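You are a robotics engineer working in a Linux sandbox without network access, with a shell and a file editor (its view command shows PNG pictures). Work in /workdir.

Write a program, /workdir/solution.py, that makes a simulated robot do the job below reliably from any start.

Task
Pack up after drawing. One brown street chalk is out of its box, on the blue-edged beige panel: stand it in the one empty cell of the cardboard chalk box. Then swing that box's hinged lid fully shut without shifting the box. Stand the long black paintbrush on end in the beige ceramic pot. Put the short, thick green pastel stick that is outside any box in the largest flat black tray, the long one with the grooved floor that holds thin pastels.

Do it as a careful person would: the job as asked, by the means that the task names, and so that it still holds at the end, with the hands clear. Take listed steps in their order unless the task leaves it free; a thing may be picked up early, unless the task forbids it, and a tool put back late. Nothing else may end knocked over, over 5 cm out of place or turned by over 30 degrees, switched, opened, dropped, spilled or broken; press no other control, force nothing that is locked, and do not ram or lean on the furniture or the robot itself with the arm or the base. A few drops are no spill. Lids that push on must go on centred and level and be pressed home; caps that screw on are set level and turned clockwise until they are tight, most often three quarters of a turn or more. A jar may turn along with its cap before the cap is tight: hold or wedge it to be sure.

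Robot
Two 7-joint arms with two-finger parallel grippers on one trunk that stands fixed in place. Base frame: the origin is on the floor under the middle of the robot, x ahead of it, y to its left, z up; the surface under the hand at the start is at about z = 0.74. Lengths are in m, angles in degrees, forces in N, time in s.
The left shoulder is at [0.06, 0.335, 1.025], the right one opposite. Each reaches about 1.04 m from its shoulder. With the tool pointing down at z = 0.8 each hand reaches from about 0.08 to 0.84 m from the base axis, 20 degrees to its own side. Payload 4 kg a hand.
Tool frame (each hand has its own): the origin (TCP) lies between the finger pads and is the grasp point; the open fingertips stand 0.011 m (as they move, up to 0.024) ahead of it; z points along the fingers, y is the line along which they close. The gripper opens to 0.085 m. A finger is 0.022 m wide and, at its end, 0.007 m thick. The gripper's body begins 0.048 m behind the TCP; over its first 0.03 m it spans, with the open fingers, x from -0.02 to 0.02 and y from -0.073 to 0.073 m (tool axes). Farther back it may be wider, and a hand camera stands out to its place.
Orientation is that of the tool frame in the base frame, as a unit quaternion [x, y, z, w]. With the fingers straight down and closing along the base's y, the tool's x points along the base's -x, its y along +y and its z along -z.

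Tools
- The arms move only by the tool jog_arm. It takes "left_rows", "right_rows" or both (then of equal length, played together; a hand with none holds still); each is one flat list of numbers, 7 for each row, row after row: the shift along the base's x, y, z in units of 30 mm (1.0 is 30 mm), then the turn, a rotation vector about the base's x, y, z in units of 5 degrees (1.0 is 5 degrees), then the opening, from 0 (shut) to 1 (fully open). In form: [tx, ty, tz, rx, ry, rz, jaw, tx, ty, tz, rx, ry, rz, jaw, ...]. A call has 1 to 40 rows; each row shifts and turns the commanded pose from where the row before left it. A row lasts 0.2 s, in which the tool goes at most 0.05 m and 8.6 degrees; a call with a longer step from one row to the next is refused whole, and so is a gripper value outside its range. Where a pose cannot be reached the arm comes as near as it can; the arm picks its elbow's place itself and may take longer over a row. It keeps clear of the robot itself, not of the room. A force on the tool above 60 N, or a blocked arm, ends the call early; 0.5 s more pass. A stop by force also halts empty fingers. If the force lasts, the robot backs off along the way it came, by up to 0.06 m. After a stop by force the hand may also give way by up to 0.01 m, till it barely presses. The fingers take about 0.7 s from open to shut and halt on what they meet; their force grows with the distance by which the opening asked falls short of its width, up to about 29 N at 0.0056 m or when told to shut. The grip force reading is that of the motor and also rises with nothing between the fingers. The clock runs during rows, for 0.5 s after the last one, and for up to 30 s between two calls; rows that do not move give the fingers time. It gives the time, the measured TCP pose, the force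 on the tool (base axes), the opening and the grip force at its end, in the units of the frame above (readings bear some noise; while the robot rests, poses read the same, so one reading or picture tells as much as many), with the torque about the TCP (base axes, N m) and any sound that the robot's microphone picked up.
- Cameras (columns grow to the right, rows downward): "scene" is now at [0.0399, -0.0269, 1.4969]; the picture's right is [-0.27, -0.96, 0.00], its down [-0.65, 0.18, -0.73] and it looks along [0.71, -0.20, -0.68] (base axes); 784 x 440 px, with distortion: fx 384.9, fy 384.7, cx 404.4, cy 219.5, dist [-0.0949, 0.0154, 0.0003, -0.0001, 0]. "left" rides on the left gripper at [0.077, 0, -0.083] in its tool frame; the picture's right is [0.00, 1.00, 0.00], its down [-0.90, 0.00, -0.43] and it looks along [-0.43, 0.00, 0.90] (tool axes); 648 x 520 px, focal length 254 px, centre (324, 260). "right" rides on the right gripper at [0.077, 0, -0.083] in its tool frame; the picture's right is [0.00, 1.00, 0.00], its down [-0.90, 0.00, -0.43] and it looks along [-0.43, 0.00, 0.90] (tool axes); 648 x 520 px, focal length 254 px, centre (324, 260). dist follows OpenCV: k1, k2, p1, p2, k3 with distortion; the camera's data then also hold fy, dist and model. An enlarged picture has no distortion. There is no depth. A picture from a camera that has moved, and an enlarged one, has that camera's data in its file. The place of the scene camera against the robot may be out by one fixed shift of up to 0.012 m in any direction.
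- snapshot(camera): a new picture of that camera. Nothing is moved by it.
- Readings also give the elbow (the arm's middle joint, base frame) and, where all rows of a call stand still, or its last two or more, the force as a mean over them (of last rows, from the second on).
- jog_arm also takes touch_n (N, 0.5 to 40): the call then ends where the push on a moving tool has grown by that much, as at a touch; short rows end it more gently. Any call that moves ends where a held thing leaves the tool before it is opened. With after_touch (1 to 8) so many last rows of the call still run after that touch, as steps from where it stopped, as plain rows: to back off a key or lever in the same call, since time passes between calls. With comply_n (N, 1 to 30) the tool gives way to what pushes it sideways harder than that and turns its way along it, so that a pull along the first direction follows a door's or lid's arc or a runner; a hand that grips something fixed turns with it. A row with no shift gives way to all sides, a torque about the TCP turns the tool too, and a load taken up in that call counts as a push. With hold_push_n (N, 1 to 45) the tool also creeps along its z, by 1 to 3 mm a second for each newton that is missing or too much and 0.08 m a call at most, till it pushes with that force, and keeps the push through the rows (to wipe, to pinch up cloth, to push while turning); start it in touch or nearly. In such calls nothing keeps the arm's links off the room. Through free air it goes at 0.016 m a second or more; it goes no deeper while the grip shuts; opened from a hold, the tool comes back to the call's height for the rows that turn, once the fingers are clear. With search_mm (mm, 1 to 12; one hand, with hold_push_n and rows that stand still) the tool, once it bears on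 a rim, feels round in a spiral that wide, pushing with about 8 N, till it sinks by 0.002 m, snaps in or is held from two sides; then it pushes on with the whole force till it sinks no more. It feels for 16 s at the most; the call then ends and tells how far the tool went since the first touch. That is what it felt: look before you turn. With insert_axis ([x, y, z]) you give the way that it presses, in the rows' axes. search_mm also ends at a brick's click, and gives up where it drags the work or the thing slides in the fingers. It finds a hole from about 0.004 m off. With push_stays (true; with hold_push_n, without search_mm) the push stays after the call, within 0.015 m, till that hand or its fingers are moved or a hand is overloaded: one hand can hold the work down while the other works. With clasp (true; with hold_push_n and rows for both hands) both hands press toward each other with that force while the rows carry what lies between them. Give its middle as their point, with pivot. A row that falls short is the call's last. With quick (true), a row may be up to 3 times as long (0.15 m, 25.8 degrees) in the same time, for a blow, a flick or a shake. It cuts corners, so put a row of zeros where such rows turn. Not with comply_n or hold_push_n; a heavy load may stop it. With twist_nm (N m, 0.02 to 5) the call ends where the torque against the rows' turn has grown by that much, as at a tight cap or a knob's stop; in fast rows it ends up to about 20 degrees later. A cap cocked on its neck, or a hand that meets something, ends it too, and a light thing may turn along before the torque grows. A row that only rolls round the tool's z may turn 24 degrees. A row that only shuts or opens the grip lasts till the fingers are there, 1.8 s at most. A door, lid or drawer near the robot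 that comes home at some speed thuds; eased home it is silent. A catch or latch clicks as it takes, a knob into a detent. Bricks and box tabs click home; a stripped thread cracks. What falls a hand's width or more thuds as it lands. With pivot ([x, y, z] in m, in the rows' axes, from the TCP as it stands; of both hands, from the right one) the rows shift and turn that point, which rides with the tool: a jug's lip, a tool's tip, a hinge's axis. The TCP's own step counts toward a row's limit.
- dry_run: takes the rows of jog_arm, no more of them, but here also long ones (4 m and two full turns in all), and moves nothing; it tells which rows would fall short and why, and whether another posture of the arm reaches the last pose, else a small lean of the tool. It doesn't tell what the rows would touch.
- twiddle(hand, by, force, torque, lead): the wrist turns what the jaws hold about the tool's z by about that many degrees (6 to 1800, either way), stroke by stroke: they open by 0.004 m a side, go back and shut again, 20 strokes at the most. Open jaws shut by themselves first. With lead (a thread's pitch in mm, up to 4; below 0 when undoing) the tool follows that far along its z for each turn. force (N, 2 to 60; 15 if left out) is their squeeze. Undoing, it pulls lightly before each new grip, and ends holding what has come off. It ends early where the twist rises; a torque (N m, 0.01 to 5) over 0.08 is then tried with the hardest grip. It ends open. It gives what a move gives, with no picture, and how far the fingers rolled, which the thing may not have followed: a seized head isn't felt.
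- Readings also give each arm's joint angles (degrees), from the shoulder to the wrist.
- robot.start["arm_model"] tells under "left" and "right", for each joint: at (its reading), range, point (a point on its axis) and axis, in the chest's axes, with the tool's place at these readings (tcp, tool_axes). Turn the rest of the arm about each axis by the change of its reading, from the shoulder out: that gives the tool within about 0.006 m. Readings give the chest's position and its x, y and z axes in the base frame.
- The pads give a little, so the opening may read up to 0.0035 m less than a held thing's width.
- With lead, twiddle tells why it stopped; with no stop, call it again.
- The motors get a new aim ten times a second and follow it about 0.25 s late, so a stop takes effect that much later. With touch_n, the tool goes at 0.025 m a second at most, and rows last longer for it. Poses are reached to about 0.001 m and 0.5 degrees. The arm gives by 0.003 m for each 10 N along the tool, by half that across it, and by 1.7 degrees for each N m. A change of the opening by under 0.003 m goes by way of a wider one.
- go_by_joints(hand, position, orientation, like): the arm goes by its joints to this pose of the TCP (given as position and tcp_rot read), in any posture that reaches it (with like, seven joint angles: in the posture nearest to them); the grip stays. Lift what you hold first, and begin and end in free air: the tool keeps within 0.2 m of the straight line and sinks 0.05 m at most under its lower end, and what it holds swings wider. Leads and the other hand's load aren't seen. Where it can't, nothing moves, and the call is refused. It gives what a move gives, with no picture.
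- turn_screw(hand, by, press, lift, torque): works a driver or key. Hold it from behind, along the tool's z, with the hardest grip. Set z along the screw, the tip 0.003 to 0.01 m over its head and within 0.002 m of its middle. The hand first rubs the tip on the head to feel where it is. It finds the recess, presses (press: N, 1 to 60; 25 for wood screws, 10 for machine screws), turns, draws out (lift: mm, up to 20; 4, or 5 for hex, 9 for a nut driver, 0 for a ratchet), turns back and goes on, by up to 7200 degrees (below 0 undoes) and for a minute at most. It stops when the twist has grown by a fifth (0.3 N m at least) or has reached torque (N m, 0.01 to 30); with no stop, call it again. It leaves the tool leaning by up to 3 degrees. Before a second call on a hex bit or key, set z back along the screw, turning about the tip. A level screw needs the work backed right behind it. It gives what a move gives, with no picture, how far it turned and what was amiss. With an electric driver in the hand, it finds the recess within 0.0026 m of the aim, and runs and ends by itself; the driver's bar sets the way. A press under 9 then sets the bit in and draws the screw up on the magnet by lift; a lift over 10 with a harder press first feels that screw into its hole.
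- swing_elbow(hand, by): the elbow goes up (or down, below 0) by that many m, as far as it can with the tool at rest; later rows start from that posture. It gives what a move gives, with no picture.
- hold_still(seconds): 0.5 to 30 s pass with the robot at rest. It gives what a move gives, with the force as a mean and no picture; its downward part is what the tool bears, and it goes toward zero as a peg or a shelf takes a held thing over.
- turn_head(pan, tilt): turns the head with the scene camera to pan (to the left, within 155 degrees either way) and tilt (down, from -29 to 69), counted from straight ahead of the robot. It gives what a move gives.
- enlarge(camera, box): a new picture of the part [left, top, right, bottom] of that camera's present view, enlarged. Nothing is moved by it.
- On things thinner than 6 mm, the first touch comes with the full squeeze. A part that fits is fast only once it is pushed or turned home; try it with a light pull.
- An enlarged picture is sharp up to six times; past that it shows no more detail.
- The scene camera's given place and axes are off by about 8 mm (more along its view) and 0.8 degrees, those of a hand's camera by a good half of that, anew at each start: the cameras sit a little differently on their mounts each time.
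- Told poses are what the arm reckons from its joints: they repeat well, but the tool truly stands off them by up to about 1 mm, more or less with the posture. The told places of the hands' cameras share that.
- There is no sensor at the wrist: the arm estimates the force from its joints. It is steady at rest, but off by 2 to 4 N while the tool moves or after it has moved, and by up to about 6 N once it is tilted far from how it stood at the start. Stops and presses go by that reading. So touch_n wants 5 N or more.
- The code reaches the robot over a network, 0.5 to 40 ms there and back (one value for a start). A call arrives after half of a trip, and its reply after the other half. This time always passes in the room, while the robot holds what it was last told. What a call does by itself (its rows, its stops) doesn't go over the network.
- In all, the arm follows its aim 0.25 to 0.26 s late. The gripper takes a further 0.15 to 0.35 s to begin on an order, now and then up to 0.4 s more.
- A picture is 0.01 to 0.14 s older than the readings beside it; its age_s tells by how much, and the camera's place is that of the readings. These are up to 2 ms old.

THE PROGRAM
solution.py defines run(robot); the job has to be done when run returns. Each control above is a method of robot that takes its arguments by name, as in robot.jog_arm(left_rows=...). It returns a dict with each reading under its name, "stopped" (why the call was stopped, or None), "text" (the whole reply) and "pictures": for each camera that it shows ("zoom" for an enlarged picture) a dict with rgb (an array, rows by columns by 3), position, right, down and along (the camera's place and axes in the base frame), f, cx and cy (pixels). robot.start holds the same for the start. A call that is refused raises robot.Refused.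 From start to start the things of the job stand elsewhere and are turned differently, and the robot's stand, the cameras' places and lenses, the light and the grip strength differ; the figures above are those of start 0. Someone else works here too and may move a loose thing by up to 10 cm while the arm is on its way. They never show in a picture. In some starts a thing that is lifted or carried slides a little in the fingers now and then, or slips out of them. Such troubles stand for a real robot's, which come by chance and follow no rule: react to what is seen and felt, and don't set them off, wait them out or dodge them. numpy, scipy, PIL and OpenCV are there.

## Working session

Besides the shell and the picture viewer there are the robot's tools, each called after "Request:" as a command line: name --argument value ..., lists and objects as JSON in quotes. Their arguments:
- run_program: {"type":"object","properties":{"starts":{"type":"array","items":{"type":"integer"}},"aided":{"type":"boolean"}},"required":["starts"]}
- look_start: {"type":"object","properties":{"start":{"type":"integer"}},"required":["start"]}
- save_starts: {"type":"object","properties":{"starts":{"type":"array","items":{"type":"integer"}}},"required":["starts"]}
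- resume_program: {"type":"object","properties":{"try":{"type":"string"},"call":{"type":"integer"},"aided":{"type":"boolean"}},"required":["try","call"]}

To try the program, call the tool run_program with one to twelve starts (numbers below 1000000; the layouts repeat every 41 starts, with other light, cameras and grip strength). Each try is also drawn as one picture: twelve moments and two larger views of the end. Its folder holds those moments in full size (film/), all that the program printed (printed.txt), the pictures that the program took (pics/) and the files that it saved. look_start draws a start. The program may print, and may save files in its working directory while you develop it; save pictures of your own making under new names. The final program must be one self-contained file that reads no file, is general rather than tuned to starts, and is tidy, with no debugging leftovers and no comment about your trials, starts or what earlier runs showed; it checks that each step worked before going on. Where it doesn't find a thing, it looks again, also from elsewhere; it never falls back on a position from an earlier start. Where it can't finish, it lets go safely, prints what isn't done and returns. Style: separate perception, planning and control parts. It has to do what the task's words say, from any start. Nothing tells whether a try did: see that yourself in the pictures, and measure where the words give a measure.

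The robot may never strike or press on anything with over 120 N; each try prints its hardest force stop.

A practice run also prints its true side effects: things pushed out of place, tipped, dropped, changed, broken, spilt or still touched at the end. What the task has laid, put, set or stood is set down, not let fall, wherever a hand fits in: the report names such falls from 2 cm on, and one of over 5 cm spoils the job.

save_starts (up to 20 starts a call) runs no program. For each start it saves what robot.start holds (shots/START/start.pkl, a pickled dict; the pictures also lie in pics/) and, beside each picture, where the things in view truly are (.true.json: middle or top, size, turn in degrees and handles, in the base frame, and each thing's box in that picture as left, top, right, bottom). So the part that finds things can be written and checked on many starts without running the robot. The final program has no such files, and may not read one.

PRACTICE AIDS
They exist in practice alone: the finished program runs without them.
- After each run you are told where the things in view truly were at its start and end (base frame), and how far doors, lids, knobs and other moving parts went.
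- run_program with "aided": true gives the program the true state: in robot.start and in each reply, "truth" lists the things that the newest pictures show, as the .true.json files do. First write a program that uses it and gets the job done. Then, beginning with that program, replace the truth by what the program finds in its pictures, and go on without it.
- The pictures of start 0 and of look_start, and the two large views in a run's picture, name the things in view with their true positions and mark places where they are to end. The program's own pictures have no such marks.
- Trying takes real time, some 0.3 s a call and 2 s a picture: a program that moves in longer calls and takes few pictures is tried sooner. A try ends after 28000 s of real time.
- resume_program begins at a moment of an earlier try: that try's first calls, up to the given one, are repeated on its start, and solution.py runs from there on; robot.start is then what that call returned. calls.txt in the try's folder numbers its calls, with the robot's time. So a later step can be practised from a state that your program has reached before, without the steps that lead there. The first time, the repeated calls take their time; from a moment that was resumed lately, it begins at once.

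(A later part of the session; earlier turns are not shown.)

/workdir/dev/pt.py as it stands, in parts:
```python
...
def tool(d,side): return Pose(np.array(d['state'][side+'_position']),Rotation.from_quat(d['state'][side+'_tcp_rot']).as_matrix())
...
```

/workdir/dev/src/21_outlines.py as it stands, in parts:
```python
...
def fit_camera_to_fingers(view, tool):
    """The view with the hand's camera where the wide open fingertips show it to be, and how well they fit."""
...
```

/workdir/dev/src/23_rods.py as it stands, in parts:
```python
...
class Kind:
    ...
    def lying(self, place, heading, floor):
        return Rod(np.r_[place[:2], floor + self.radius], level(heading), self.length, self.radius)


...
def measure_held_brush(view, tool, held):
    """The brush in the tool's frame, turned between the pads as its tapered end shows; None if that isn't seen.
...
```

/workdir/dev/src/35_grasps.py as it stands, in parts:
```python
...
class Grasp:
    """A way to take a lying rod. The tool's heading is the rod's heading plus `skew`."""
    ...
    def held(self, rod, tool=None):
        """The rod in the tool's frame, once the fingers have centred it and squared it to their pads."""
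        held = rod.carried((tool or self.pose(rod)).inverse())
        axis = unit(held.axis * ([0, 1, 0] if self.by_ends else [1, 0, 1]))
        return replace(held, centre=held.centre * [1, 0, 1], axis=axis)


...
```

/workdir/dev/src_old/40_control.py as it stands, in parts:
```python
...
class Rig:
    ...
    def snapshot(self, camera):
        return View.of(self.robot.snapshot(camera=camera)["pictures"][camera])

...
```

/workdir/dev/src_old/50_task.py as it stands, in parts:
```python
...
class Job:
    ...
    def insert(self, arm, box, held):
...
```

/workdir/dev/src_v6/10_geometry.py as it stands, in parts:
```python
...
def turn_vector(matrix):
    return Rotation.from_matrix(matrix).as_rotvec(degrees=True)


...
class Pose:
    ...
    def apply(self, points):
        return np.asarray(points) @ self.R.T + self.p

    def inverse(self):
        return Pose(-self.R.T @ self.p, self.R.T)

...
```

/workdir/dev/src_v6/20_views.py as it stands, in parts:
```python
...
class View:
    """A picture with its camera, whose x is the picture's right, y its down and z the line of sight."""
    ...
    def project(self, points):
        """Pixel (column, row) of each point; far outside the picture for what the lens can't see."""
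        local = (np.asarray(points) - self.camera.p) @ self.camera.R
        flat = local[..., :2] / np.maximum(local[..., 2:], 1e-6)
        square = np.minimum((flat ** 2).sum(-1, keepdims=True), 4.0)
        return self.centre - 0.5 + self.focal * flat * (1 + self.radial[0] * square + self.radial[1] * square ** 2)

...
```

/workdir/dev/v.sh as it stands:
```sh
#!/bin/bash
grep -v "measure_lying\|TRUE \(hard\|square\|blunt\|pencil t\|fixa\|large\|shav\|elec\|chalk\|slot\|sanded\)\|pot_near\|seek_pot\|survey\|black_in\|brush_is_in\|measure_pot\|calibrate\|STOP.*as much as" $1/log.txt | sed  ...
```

View /tmp/m.png

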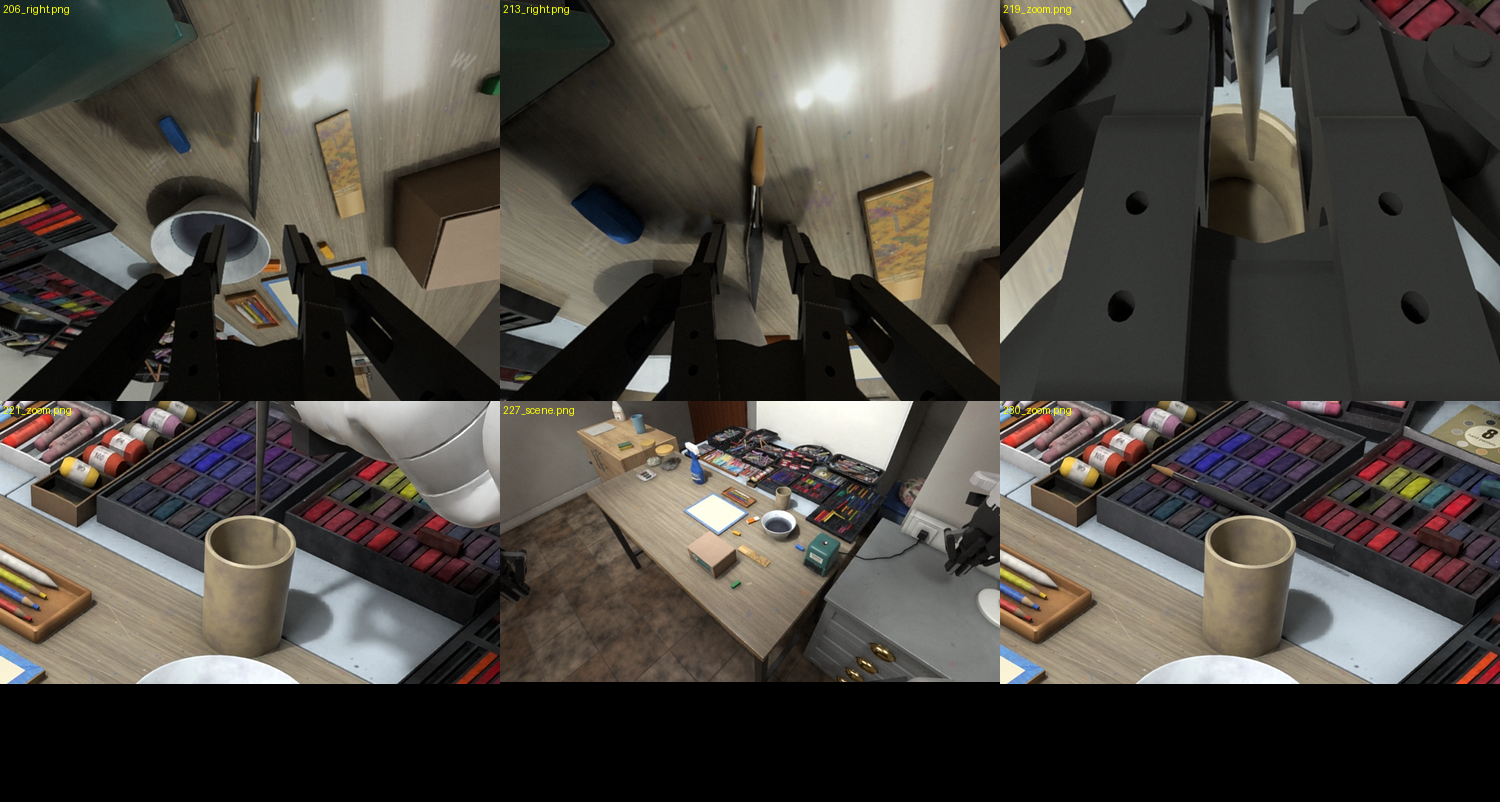

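Request:
resume_program --try "075_start467" --call 187 --aided true

```text
start 467: the program ran to its end; ended at 405 s after 2 calls; force stops 0; side effects: brush is still touched; picture: runs/077_start467/film.png
truly, at the start (base frame, m): street chalk middle [0.969, 0.212, 0.761], turned -135.0 degrees; empty cell of the chalk box top [0.641, 0.178, 0.743], turned -135.0 degrees; chalk box lid middle [0.7, 0.078, 0.875], turned to 101.0 degrees (shut 0.0, open 112.0); bristle brush middle [0.679, -0.099, 0.746], turned -132.0 degrees; pencil pot middle [0.974, -0.2, 0.788], turned 179.0 degrees; soft half stick middle [0.523, 0.037, 0.747], turned -55.0 degrees; slotted pastel tray top [0.938, -0.541, 0.752], turned -135.0 degrees; electric pencil sharpener middle [0.601, -0.297, 0.801], turned -135.0 degrees; shavings tray middle [0.592, -0.288, 0.765], turned -135.0 degrees; street chalk middle [0.579, 0.116, 0.778], turned -149.0 degrees; street chalk middle [0.6, 0.136, 0.778], turned -149.0 degrees; street chalk middle [0.621, 0.157, 0.778], turned -149.0 degrees; street chalk middle [0.599, 0.096, 0.778], turned -149.0 degrees; street chalk middle [0.62, 0.116, 0.778], turned -149.0 degrees; street chalk middle [0.641, 0.137, 0.778], turned -149.0 degrees; street chalk middle [0.619, 0.076, 0.778], turned -149.0 degrees
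truly, at the end (base frame, m): street chalk middle [0.641, 0.178, 0.778], turned -70.0 degrees; empty cell of the chalk box top [0.641, 0.178, 0.743], turned -135.0 degrees; chalk box lid middle [0.649, 0.129, 0.816], turned to -0.0 degrees (shut 0.0, open 112.0); bristle brush middle [0.984, -0.198, 0.963], turned -15.0 degrees; pencil pot middle [0.974, -0.2, 0.788], turned 179.0 degrees; soft half stick middle [0.523, 0.037, 0.747], turned -55.0 degrees; slotted pastel tray top [0.938, -0.541, 0.752], turned -135.0 degrees; square pastel middle [1.107, -0.181, 0.757], turned -45.0 degrees; square pastel middle [1.12, -0.167, 0.757], turned -44.0 degrees; water bowl middle [0.799, -0.156, 0.771], turned -135.0 degrees; square pastel middle [1.139, -0.212, 0.757], turned -43.0 degrees; square pastel middle [1.088, -0.325, 0.757], turned -45.0 degrees; square pastel middle [1.134, -0.152, 0.757], turned -43.0 degrees; square pastel middle [1.105, -0.308, 0.757], turned -47.0 degrees; square pastel middle [1.072, -0.342, 0.757], turned -45.0 degrees; square pastel middle [1.121, -0.291, 0.757], turned -45.0 degrees
truly, parts that move: chalk box lid turns from 0 (shut) to 112 (open) degrees: 101 at the start, -0 to 101 on the way, -0 at the end; fixative spray trigger turns from 0 (shut) to 20 (open) degrees: -0 at the start, -0 to -0 on the way, -0 at the end
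t: 404.5
left_position: [0.2701, 0.4201, 1.1497]
left_tcp_rot: [0.985, 0.173, -0.001, -0.001]
left_ft_force: [0.3, -0.2, -0.3]
left_ft_torque: [-0.28, 0.08, 0.17]
left_width: 0.012
left_grip_force: 0.0
left_joint angles: [-13.0, -12.0, 7.6, 97.7, 1.7, 94.2, 0.7]
left_elbow: [-0.025, 0.3161, 1.437]
right_position: [0.9674, -0.2013, 1.0069]
right_tcp_rot: [0.818, 0.052, 0.571, -0.052]
right_ft_force: [-0.6, -1.4, 1.4]
right_ft_torque: [0.11, 0.17, 0.11]
right_width: 0.0116
right_grip_force: 21.7
right_joint angles: [-1.3, 57.9, -20.6, 61.7, -37.8, -11.2, 51.8]
right_elbow: [0.415, -0.3439, 1.2511]
right joints allow a turn about the tool's z of: [350.0, -350.0]
chest position: [-0.0001, -0.0002, 1.025]
chest axes: [[1.0, 0.0, 0.0], [0.0, 1.0, 0.0], [0.0, 0.0, 1.0]]
head pan, tilt: [-3.8, 46.5]
{'name': 'bristle brush', 'centre': [0.984, -0.198, 0.963], 'size': [0.22, 0.012, 0.012], 'yaw': -15.0, 'tilt': 92, 'foot_top_z': [0.853, 1.074]}
{'name': 'pencil pot', 'centre': [0.974, -0.2, 0.788], 'size': [0.074, 0.072, 0.095], 'yaw': 179.0, 'tilt': 0, 'foot_top_z': [0.74, 0.835]}
{'name': 'bristle brush', 'centre': [0.984, -0.198, 0.963], 'size': [0.22, 0.012, 0.012], 'yaw': -15.0, 'tilt': 92, 'foot_top_z': [0.853, 1.074]}
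{'name': 'pencil pot', 'centre': [0.974, -0.2, 0.788], 'size': [0.074, 0.072, 0.095], 'yaw': 179.0, 'tilt': 0, 'foot_top_z': [0.74, 0.835]}
```

Request:
resume_program --try "075_start467" --call 188 --aided true

```text
start 467: the program ran to its end; ended at 409 s after 2 calls; force stops 0; side effects: brush is still touched; picture: runs/078_start467/film.png
truly, at the start (base frame, m): street chalk middle [0.969, 0.212, 0.761], turned -135.0 degrees; empty cell of the chalk box top [0.641, 0.178, 0.743], turned -135.0 degrees; chalk box lid middle [0.7, 0.078, 0.875], turned to 101.0 degrees (shut 0.0, open 112.0); bristle brush middle [0.679, -0.099, 0.746], turned -132.0 degrees; pencil pot middle [0.974, -0.2, 0.788], turned 179.0 degrees; soft half stick middle [0.523, 0.037, 0.747], turned -55.0 degrees; slotted pastel tray top [0.938, -0.541, 0.752], turned -135.0 degrees; electric pencil sharpener middle [0.601, -0.297, 0.801], turned -135.0 degrees; shavings tray middle [0.592, -0.288, 0.765], turned -135.0 degrees; street chalk middle [0.579, 0.116, 0.778], turned -149.0 degrees; street chalk middle [0.6, 0.136, 0.778], turned -149.0 degrees; street chalk middle [0.621, 0.157, 0.778], turned -149.0 degrees; street chalk middle [0.599, 0.096, 0.778], turned -149.0 degrees; street chalk middle [0.62, 0.116, 0.778], turned -149.0 degrees; street chalk middle [0.641, 0.137, 0.778], turned -149.0 degrees; street chalk middle [0.619, 0.076, 0.778], turned -149.0 degrees
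truly, at the end (base frame, m): chalk box lid middle [0.649, 0.129, 0.816], turned to -0.0 degrees (shut 0.0, open 112.0); bristle brush middle [1.003, -0.197, 0.863], turned -14.0 degrees; pencil pot middle [0.974, -0.2, 0.788], turned 179.0 degrees; soft half stick middle [0.523, 0.037, 0.747], turned -55.0 degrees; slotted pastel tray top [0.938, -0.541, 0.752], turned -135.0 degrees; square pastel middle [1.107, -0.181, 0.757], turned -45.0 degrees; square pastel middle [1.12, -0.167, 0.757], turned -44.0 degrees; square pastel middle [1.125, -0.226, 0.757], turned -43.0 degrees; square pastel middle [1.139, -0.212, 0.757], turned -43.0 degrees; square pastel middle [1.134, -0.152, 0.757], turned -43.0 degrees; square pastel middle [1.105, -0.308, 0.757], turned -47.0 degrees; square pastel middle [1.088, -0.325, 0.757], turned -45.0 degrees; square pastel middle [1.121, -0.291, 0.757], turned -45.0 degrees; square pastel middle [1.072, -0.342, 0.757], turned -45.0 degrees; square pastel middle [1.153, -0.198, 0.757], turned -43.0 degrees; square pastel middle [1.148, -0.138, 0.757], turned -43.0 degrees
truly, parts that move: chalk box lid turns from 0 (shut) to 112 (open) degrees: 101 at the start, -0 to 101 on the way, -0 at the end
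t: 409.2
left_position: [0.27, 0.4201, 1.1497]
left_tcp_rot: [0.985, 0.173, -0.001, -0.001]
left_ft_force: [0.1, -1.3, -0.2]
left_ft_torque: [0.12, -0.1, -0.08]
left_width: 0.012
left_grip_force: 0.0
left_joint angles: [-13.0, -12.0, 7.6, 97.8, 1.7, 94.2, 0.7]
left_elbow: [-0.025, 0.3161, 1.437]
right_position: [0.9863, -0.1997, 0.9065]
right_tcp_rot: [0.818, 0.053, 0.571, -0.052]
right_ft_force: [-0.9, -2.6, 2.6]
right_ft_torque: [-0.01, 0.17, 0.2]
right_width: 0.0116
right_grip_force: 21.7
right_joint angles: [-4.3, 70.6, -30.3, 57.3, -25.4, -18.0, 50.3]
right_elbow: [0.454, -0.3659, 1.1681]
right joints allow a turn about the tool's z of: [350.0, -350.0]
chest position: [-0.0001, -0.0002, 1.025]
chest axes: [[1.0, 0.0, 0.0], [0.0, 1.0, 0.0], [0.0, 0.0, 1.0]]
head pan, tilt: [-3.8, 46.5]
{'name': 'bristle brush', 'centre': [1.003, -0.197, 0.863], 'size': [0.22, 0.012, 0.012], 'yaw': -15.0, 'tilt': 92, 'foot_top_z': [0.753, 0.973]}
{'name': 'pencil pot', 'centre': [0.974, -0.2, 0.788], 'size': [0.074, 0.072, 0.095], 'yaw': 179.0, 'tilt': 0, 'foot_top_z': [0.74, 0.835]}
{'name': 'bristle brush', 'centre': [1.003, -0.197, 0.863], 'size': [0.22, 0.012, 0.012], 'yaw': -15.0, 'tilt': 92, 'foot_top_z': [0.753, 0.973]}
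{'name': 'pencil pot', 'centre': [0.974, -0.2, 0.788], 'size': [0.074, 0.072, 0.095], 'yaw': 179.0, 'tilt': 0, 'foot_top_z': [0.74, 0.835]}
```

```bash
cd /workdir/dev; python3 build.py >/dev/null; for s in 467 459 460; do grep -E "TRUE bristle|measure_held_brush|TRUE pencil pot|lower" ../runs/076_start$s/log.txt | sed 's/  */ /g' | cut -c1-170; echo; done; sed -n '/^def measure_held_brush/,/^def measure_held_chalk/p' src/23_rods.py; grep -n "POT_\|BRUSH_" src/00_head.py
```

```text
[0 c0 p0] TRUE bristle brush [0.679, -0.099, 0.746] -132.0 0 
[0 c0 p0] TRUE pencil pot [0.974, -0.2, 0.788] 179.0 0 
[80 c35 p15] lower -> None 
[253 c118 p38] TRUE bristle brush [0.985, -0.2, 0.965] 11.0 84 tool[-16.3 1.4 24.8] dip19.0 w0.0124
[253 c118 p39] measure_held_brush -> Held([-0.0161 0.0001 0.0256] pitch14.2 yaw-0.4) 
[262 c122 p40] lower -> None 
[274 c127 p40] TRUE bristle brush [1.002, -0.197, 0.854] 5.0 84 
[308 c152 p53] lower -> None 

[0 c0 p0] TRUE bristle brush [0.679, -0.099, 0.746] -132.0 0 
[0 c0 p0] TRUE pencil pot [0.96, -0.222, 0.788] 17.0 0 
[90 c40 p16] lower -> None 
[265 c124 p39] TRUE bristle brush [0.97, -0.221, 0.967] 2.0 85 tool[-14.4 -1.4 25. ] dip19.1 w0.0125
[265 c124 p40] measure_held_brush -> Held([-0.0159 -0. 0.026 ] pitch15.4 yaw0.0) 
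[265 c125 p40] TRUE bristle brush [0.97, -0.221, 0.966] 2.0 85 tool[-15.4 -1.4 25.3] dip19.1 w0.0125
[274 c128 p41] lower -> None 
[286 c133 p41] TRUE bristle brush [0.988, -0.219, 0.854] 4.0 83 
[320 c158 p54] lower -> None 

[0 c0 p0] TRUE bristle brush [0.679, -0.099, 0.746] -132.0 0 
[0 c0 p0] TRUE pencil pot [0.955, -0.288, 0.788] -174.0 0 
[85 c40 p16] lower -> None 
[261 c125 p39] TRUE bristle brush [0.964, -0.288, 0.966] 3.0 85 tool[-16.4 0.6 24.5] dip18.9 w0.0123
[261 c125 p40] measure_held_brush -> Held([-0.0162 -0. 0.0253] pitch15.6 yaw0.0) 
[269 c129 p41] lower -> None 
[281 c134 p41] TRUE bristle brush [0.985, -0.286, 0.853] 2.0 79 
[281 c134 p41] TRUE pencil pot [0.956, -0.288, 0.788] -175.0 0 
[312 c159 p54] lower -> None 

def measure_held_brush(view, tool, held):
    """The brush in the tool's frame, turned between the pads as its tapered end shows; None if that isn't seen.

    The right turn has upright edges along both sides of the handle, and none near its line past the end.
    """
    millimetre = 0.001 / view.pixel_size(tool.apply(held.at(BRUSH_FOOT)))
    image = np.sqrt(view.rgb + np.float32(8))
    sharp, soft = (cv2.GaussianBlur(image, (0, 0), blur * millimetre) for blur in (0.3, 1.2))
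    across, down = ((np.gradient(sharp - soft, axis=axis) ** 2).mean(2) * millimetre ** 2 for axis in (1, 0))
    upright = across / (across + 2 * down + 0.2 ** 2)
    nearby = cv2.blur(upright, (round(7 * millimetre), 1))
    pivot = held.at(-held.centre[0] / held.axis[0])
    turns = [turn([0, pitch, yaw]) for pitch in np.arange(-30, 30, 0.4) for yaw in np.arange(-2, 2, 0.1)]
    palm_row = view.project(tool.apply(PALM_EDGE))[1]

    def mean_along(image, start, end, side):
        stations = np.arange(start, end, 0.002)
        line = held.at(BRUSH_FOOT + stations) + np.outer(side * (0.0011 + 0.037 * stations), [0, 1, 0])
        pixels = view.project(tool.apply((line - pivot) @ np.transpose(turns, (0, 2, 1)) + pivot))
        return np.where(pixels[..., 1] < palm_row, sample_pixels(image, pixels), 0.25).mean(1)

    ending = mean_along(nearby, 0, 0.016, 0) - mean_along(nearby, -0.016, -0.001, 0)
    sides = (mean_along(upright, 0, 0.06, 1) + mean_along(upright, 0, 0.06, -1)) / 2
    R = turns[(ending + sides).argmax()]
    return held.carried(Pose(pivot - R @ pivot, R)) if (ending + sides).max() > 1.0 else None


def measure_held_chalk(views, tool, held):
26:BRUSH_LENGTH, BRUSH_RADIUS = 0.22, 0.006
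27:BRUSH_FOOT = -0.106     # where its handle is seen to end, from its middle
28:BRUSH_BELLY = 0.025     # where it is thickest
29:BRUSH_WAIST = 0.0047    # its radius where it leans on the pot's rim
37:POT_RADIUS, POT_BORE = 0.0365, 0.032
38:POT_FLOOR_Z, POT_RIM_Z = 0.745, 0.835
```

```bash
cd /workdir/dev; cat res_brush.py; sed -n 105,215p ../runs/075_start465/calls.txt | awk '{printf "%s:%s:%s ", $1,$2,$4}'; cat > /workdir/solution.py <<'E'
import numpy as np
from scipy.spatial.transform import Rotation
def run(robot):
    s=robot.start
    p=np.array(s['right_position']); R=Rotation.from_quat(s['right_tcp_rot']).as_matrix()
    print('tool',p,'dip',np.degrees(np.arcsin(-R[2,2])),'w',s['right_width'])
    for cam in('scene','right'):
        r=robot.snapshot(camera=cam)
        for t in r.get('truth',[]):
            if 'brush' in t['name']: print(t, R.T@(np.array(t['centre'])-p))
E
```

```text
_run=run
def run(robot):
    robot.hold_still(seconds=0.5)
    rs=[robot.snapshot(camera=c) for c in('scene','left','right')]
    robot.start['pictures']={k:v for r in rs for k,v in r['pictures'].items()}
    SH=next((np.array(t['pivot'])-[0.691,0.0865,0.816])*[1,1,0] for t in rs[0]['truth'] if t['name']=='chalk box lid')
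    def part(self):
        self.scene.box=Box(Pose(np.array([0.6505,0.1275,0])+SH,turn(UP*-135)),0,(1,0))
        self.attempt("look round", self.look_round)
        self.scene.pot=seek_pot(self.eyes.head); arm=self.rig.arms[1]; self.ready_camera(arm)
        self.mover.come_down(arm, facing(arm.chain, self.scene.pot, 0.1, 0.125, (50, 40)), FULL_OPENING)
        self.eyes.measure_pot(arm); self.look_round()
        self.achieve("stand the brush in the pot", self.stand_brush, self.eyes.brush_is_in_pot)
    Job.run=part
    _run(robot)
105:226.0:jog_arm 106:235.5:go_by_joints 107:237.4:jog_arm 108:238.5:hold_still 109:238.5:snapshot 110:240.8:jog_arm 111:241.9:hold_still 112:241.9:snapshot 113:246.4:jog_arm 114:257.3:go_by_joints 115:257.4:snapshot 116:258.4:enlarge 117:258.5:snapshot 118:258.8:enlarge 119:258.9:snapshot 120:263.3:enlarge 121:264.6:enlarge 122:268.5:jog_arm 123:272.0:go_by_joints 124:273.2:jog_arm 125:274.2:hold_still 126:274.2:enlarge 127:274.4:enlarge 128:277.7:jog_arm 129:280.0:jog_arm 130:282.9:go_by_joints 131:284.7:jog_arm 132:285.7:hold_still 133:285.8:snapshot 134:288.4:jog_arm 135:289.5:hold_still 136:289.5:snapshot 137:297.5:jog_arm 138:298.5:hold_still 139:298.6:snapshot 140:301.5:jog_arm 141:302.9:jog_arm 142:306.6:jog_arm 143:308.1:jog_arm 144:310.4:jog_arm 145:312.2:jog_arm 146:313.5:jog_arm 147:314.6:hold_still 148:314.6:snapshot 149:322.9:jog_arm 150:324.6:jog_arm 151:332.4:go_by_joints 152:334.2:jog_arm 153:335.2:hold_still 154:335.3:snapshot 155:337.5:jog_arm 156:338.6:hold_still 157:338.6:snapshot 158:341.6:jog_arm 159:342.7:hold_still 160:342.7:snapshot 161:345.8:jog_arm 162:346.9:jog_arm 163:356.1:jog_arm 164:358.1:jog_arm 165:359.1:hold_still 166:359.1:enlarge 167:359.4:enlarge 168:360.6:jog_arm 169:365.4:jog_arm 170:368.3:jog_arm 171:370.0:jog_arm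 172:371.9:jog_arm 173:373.5:jog_arm 174:380.2:go_by_joints 175:380.2:snapshot 176:381.1:enlarge 177:381.2:snapshot 178:382.8:enlarge 179:383.0:snapshot 180:383.4:enlarge 181:383.5:enlarge 182:383.6:enlarge 183:383.7:enlarge 184:386.7:jog_arm 185:392.5:go_by_joints 186:394.3:jog_arm 187:395.3:hold_still 188:395.3:snapshot 189:396.8:jog_arm 190:397.8:hold_still 191:397.8:snapshot 192:400.1:jog_arm 193:401.1:hold_still 194:401.2:snapshot 195:403.2:jog_arm 196:404.4:jog_arm 197:410.7:jog_arm 198:412.3:jog_arm 199:414.6:jog_arm 200:416.3:jog_arm 201:417.7:jog_arm 202:420.0:jog_arm 203:423.4:go_by_joints 204:423.5:snapshot 205:424.0:enlarge 
```

Request:
resume_program --try "075_start467" --call 181 --aided true

```text
start 467: the program ran to its end; ended at 392 s after 2 calls; force stops 0; side effects: brush is still touched; picture: runs/079_start467/film.png
truly, at the start (base frame, m): street chalk middle [0.969, 0.212, 0.761], turned -135.0 degrees; empty cell of the chalk box top [0.641, 0.178, 0.743], turned -135.0 degrees; chalk box lid middle [0.7, 0.078, 0.875], turned to 101.0 degrees (shut 0.0, open 112.0); bristle brush middle [0.679, -0.099, 0.746], turned -132.0 degrees; pencil pot middle [0.974, -0.2, 0.788], turned 179.0 degrees; soft half stick middle [0.523, 0.037, 0.747], turned -55.0 degrees; slotted pastel tray top [0.938, -0.541, 0.752], turned -135.0 degrees; electric pencil sharpener middle [0.601, -0.297, 0.801], turned -135.0 degrees; shavings tray middle [0.592, -0.288, 0.765], turned -135.0 degrees; street chalk middle [0.579, 0.116, 0.778], turned -149.0 degrees; street chalk middle [0.6, 0.136, 0.778], turned -149.0 degrees; street chalk middle [0.621, 0.157, 0.778], turned -149.0 degrees; street chalk middle [0.599, 0.096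, 0.778], turned -149.0 degrees; street chalk middle [0.62, 0.116, 0.778], turned -149.0 degrees; street chalk middle [0.641, 0.137, 0.778], turned -149.0 degrees; street chalk middle [0.619, 0.076, 0.778], turned -149.0 degrees
truly, at the end (base frame, m): street chalk middle [0.641, 0.178, 0.778], turned -70.0 degrees; empty cell of the chalk box top [0.641, 0.178, 0.743], turned -135.0 degrees; chalk box lid middle [0.649, 0.129, 0.816], turned to -0.0 degrees (shut 0.0, open 112.0); bristle brush middle [0.7, -0.094, 0.779], turned -157.0 degrees; soft half stick middle [0.523, 0.037, 0.747], turned -55.0 degrees; slotted pastel tray top [0.938, -0.541, 0.752], turned -135.0 degrees; sanding paddle middle [0.659, -0.037, 0.743], turned -132.0 degrees; soft half stick middle [0.686, -0.234, 0.747], turned -135.0 degrees; water bowl middle [0.799, -0.156, 0.771], turned -135.0 degrees; street chalk middle [0.639, 0.056, 0.778], turned -174.0 degrees; street chalk middle [0.66, 0.077, 0.778], turned -174.0 degrees; street chalk middle [0.619, 0.076, 0.778], turned -174.0 degrees; soft half stick middle [0.791, 0.033, 0.747], turned -125.0 degrees; shavings tray middle [0.592, -0.288, 0.765], turned -135.0 degrees; electric pencil sharpener middle [0.601, -0.297, 0.801], turned -135.0 degrees; street chalk middle [0.64, 0.097, 0.779], turned -174.0 degrees
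truly, parts that move: chalk box lid turns from 0 (shut) to 112 (open) degrees: 101 at the start, -0 to 101 on the way, -0 at the end; fixative spray trigger turns from 0 (shut) to 20 (open) degrees: -0 at the start, -0 to -0 on the way, -0 at the end
tool [ 0.6625 -0.1086  0.8009] dip 76.07378797035848 w 0.012
{'name': 'bristle brush', 'centre': [0.7, -0.094, 0.779], 'size': [0.22, 0.012, 0.012], 'yaw': -157.0, 'tilt': 165, 'foot_top_z': [0.764, 0.794]} [-0.03378811 -0.00017297  0.03094113]
{'name': 'bristle brush', 'centre': [0.7, -0.094, 0.779], 'size': [0.22, 0.012, 0.012], 'yaw': -157.0, 'tilt': 165, 'foot_top_z': [0.764, 0.794]} [-0.03378811 -0.00017297  0.03094113]
```

```bash
cd /workdir/dev; python3 build.py >/dev/null; cat ../runs/075_start467/pics/219_zoom.json; cat ../runs/075_start467/pics/000_right.json; sed -n '/^class View/,/^def sample_pixels/p' src/20_views.py; sed -n '/^class Rod/,/^class Box/p' src/10_geometry.py
```

```text
{"position": [0.9193, -0.2128, 1.105], "right": [0.1439, -0.9896, 0.0046], "down": [-0.6918, -0.104, -0.7146], "along": [0.7076, 0.0997, -0.6995], "f": 731.9, "cx": 305.3, "cy": -228.8, "age_s": 0.016}{"position": [0.3455, -0.1819, 1.1936], "right": [-0.0004, 1.0, 0.0014], "down": [0.9013, -0.0003, 0.4332], "along": [0.4332, 0.0015, -0.9013], "f": 254.1, "cx": 324.0, "cy": 260.0, "age_s": 0.033}class View:
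    """A picture with its camera, whose x is the picture's right, y its down and z the line of sight."""
    rgb: np.ndarray
    camera: Pose
    focal: np.ndarray
    centre: np.ndarray
    radial: tuple = (0.0, 0.0)
    desk: np.ndarray = None     # the bare desk's colour in this camera

    @staticmethod
    def of(picture):
        camera = Pose.of(picture["position"], [picture["right"], picture["down"], picture["along"]])
        return View(np.asarray(picture["rgb"]), camera, np.array([picture["f"], picture.get("fy", picture["f"])]),
                    np.array([picture["cx"], picture["cy"]]), tuple(picture.get("dist", (0.0, 0.0))[:2]))

    def nudged(self, values):
        """The view with its camera shifted by three values and turned by three more, in its own axes."""
        return replace(self, camera=self.camera @ Pose(values[:3], turn(values[3:6])))

    def project(self, points):
        """Pixel (column, row) of each point; far outside the picture for what the lens can't see."""
        local = (np.asarray(points) - self.camera.p) @ self.camera.R
        flat = local[..., :2] / np.maximum(local[..., 2:], 1e-6)
        square = np.minimum((flat ** 2).sum(-1, keepdims=True), 4.0)
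        return self.centre - 0.5 + self.focal * flat * (1 + self.radial[0] * square + self.radial[1] * square ** 2)

    def shows(self, points, border=1.0):
        pixels = self.project(points)
        return ((pixels > border) & (pixels < np.array(self.rgb.shape[1::-1]) - 1 - border)).all(-1)

    def sample(self, points, image=None):
        return sample_pixels(self.rgb if image is None else image, self.project(points))

    def tones(self, colours):
        """Lightness, redness and blueness of colours, as logarithms against those of the desk."""
        red, green, blue = np.moveaxis(np.log((colours + 3.0) / (self.desk + 3.0)), -1, 0)
        return (red + green + blue) / 3, red - green, blue - green

    def pixel_size(self, point):
        return np.linalg.norm(point - self.camera.p) / self.focal[0]

    def flat(self, grid, z):
        """The colours of the picture, laid flat on a grid at a height; black where the picture ends."""
        points = grid.points(z)
        blur = max(grid.cell / self.pixel_size(points.mean((0, 1))) / 2.5, 0.5)
        colours = self.sample(points, cv2.GaussianBlur(self.rgb.astype(np.float32), (0, 0), blur))
        return colours * self.shows(points)[..., None]

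    def painted(self, grid, z, paint):
        return paint(*self.tones(self.flat(grid, z)))


def sample_pixels(image, pixels):
class Rod:
    """A chalk, a pastel stick or a brush; a brush's axis points to its bristles."""
    centre: np.ndarray
    axis: np.ndarray
    length: float
    radius: float

    @staticmethod
    def between(start, end, radius):
        return Rod((start + end) / 2, unit(end - start), np.linalg.norm(end - start), radius)

    def at(self, distance):
        return self.centre + np.multiply.outer(distance, self.axis)

    def carried(self, pose):
        return replace(self, centre=pose.apply(self.centre), axis=pose.R @ self.axis)

    def towards(self, direction):
        """The same rod, its axis turned end for end if it points against the direction."""
        return replace(self, axis=self.axis if self.axis @ direction >= 0 else -self.axis)

    @property
    def tilt(self):
        return abs(90 - angle_between(self.axis, UP))

    @property
    def foot_z(self):
        sin = abs(self.axis[2])
        return self.centre[2] - sin * self.length / 2 - np.sqrt(max(1 - sin * sin, 0)) * self.radius

    def surface(self, rings=2, spokes=48):
        side = unit(np.cross(self.axis, UP if abs(self.axis[2]) < 0.9 else level(0)))
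        angles = np.linspace(0, 2 * np.pi, spokes, endpoint=False)[:, None]
        ring = self.radius * (np.cos(angles) * side + np.sin(angles) * np.cross(self.axis, side))
        middles = self.at(np.linspace(-0.5, 0.5, rings) * self.length)
        return (middles[:, None] + ring).reshape(-1, 3)


@dataclass
class Box:
```

```bash
cd /workdir/dev; cat > t467.py <<'E'
import sys, json, numpy as np, cv2
sys.path.insert(0,'/workdir')
from solution import *
from PIL import Image
def load(run,name):
    p=json.load(open(f'/workdir/runs/{run}/pics/{name}.json')); p['rgb']=np.array(Image.open(f'/workdir/runs/{run}/pics/{name}.png').convert('RGB')); return View.of(p)
mount=Pose.of([0.077,0,-0.083],[[0,1,0],[-0.9013,0,-0.4332],[-0.4332,0,0.9013]])
run,cal,pic=sys.argv[1:4]
v=load(run,cal); tool=v.camera@mount.inverse(); f,share=fit_camera_to_fingers(v,tool); fix=v.camera.inverse()@f.camera
print(share,fix.p,turn_vector(fix.R))
z=load(run,pic); tool=z.camera@mount.inverse(); z=replace(z,camera=z.camera@fix)
print('tool',tool.p,np.degrees(np.arcsin(-tool.R[2,2])))
img=cv2.resize(z.rgb,None,fx=2,fy=2)[...,::-1].copy()
rod=BRUSH.lying(np.array([0.7,0,0]),0,DESK_Z)
for st,col in((0.025,(255,0,0)),(0.035,(0,255,0)),(0.05,(0,0,255))):
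    h=Grasp(180,76,False,st).held(rod); m=measure_held_brush(z,tool,h)
    print(st,h.centre.round(4),m and (m.centre.round(4),np.degrees(np.arcsin(-m.axis[2])).round(1)))
    if m:
        q=z.project(tool.apply(m.at(BRUSH_FOOT)))*2+0.5; cv2.circle(img,tuple(int(x) for x in q),4,col,1)
for pitch in (14,18,22,26):
    a=np.array([np.cos(np.radians(pitch)),0,-np.sin(np.radians(pitch))]); c=np.array([-0.0354,0,0.031])
    q=z.project(tool.apply(c+a*BRUSH_FOOT))*2+0.5; cv2.drawMarker(img,tuple(int(x) for x in q),(0,255,255),0,10); cv2.putText(img,str(pitch),(int(q[0])+12,int(q[1])),0,0.5,(0,255,255))
cv2.imwrite('/tmp/m.png',img[:800,300:1000])
E
python3 t467.py 075_start467 120_right 219_zoom
```

```text
0.8790322580645161 [-0.00313775 -0.00097281 -0.00336435] [ 0.00076789 -0.04063849 -0.11257076]
tool [ 0.97270276 -0.20549563  1.005437  ] 18.71891492115009
0.025 [-0.0243  0.      0.0266] (array([-0.0244,  0.0006,  0.0265]), np.float64(13.6))
0.035 [-0.034   0.      0.0291] (array([-0.0338,  0.0008,  0.0298]), np.float64(15.2))
0.05 [-0.0486  0.      0.0327] (array([-0.0478,  0.0012,  0.0354]), np.float64(17.2))
```

View /tmp/m.png

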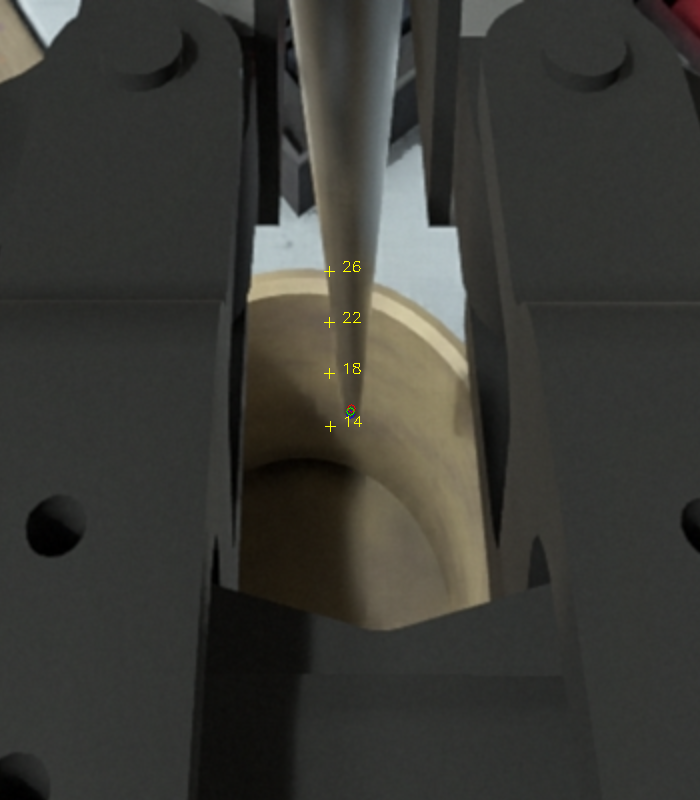

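```bash
cd /workdir; cmp solution.py dev/solution_v8.py && echo same
```

```text
same
```

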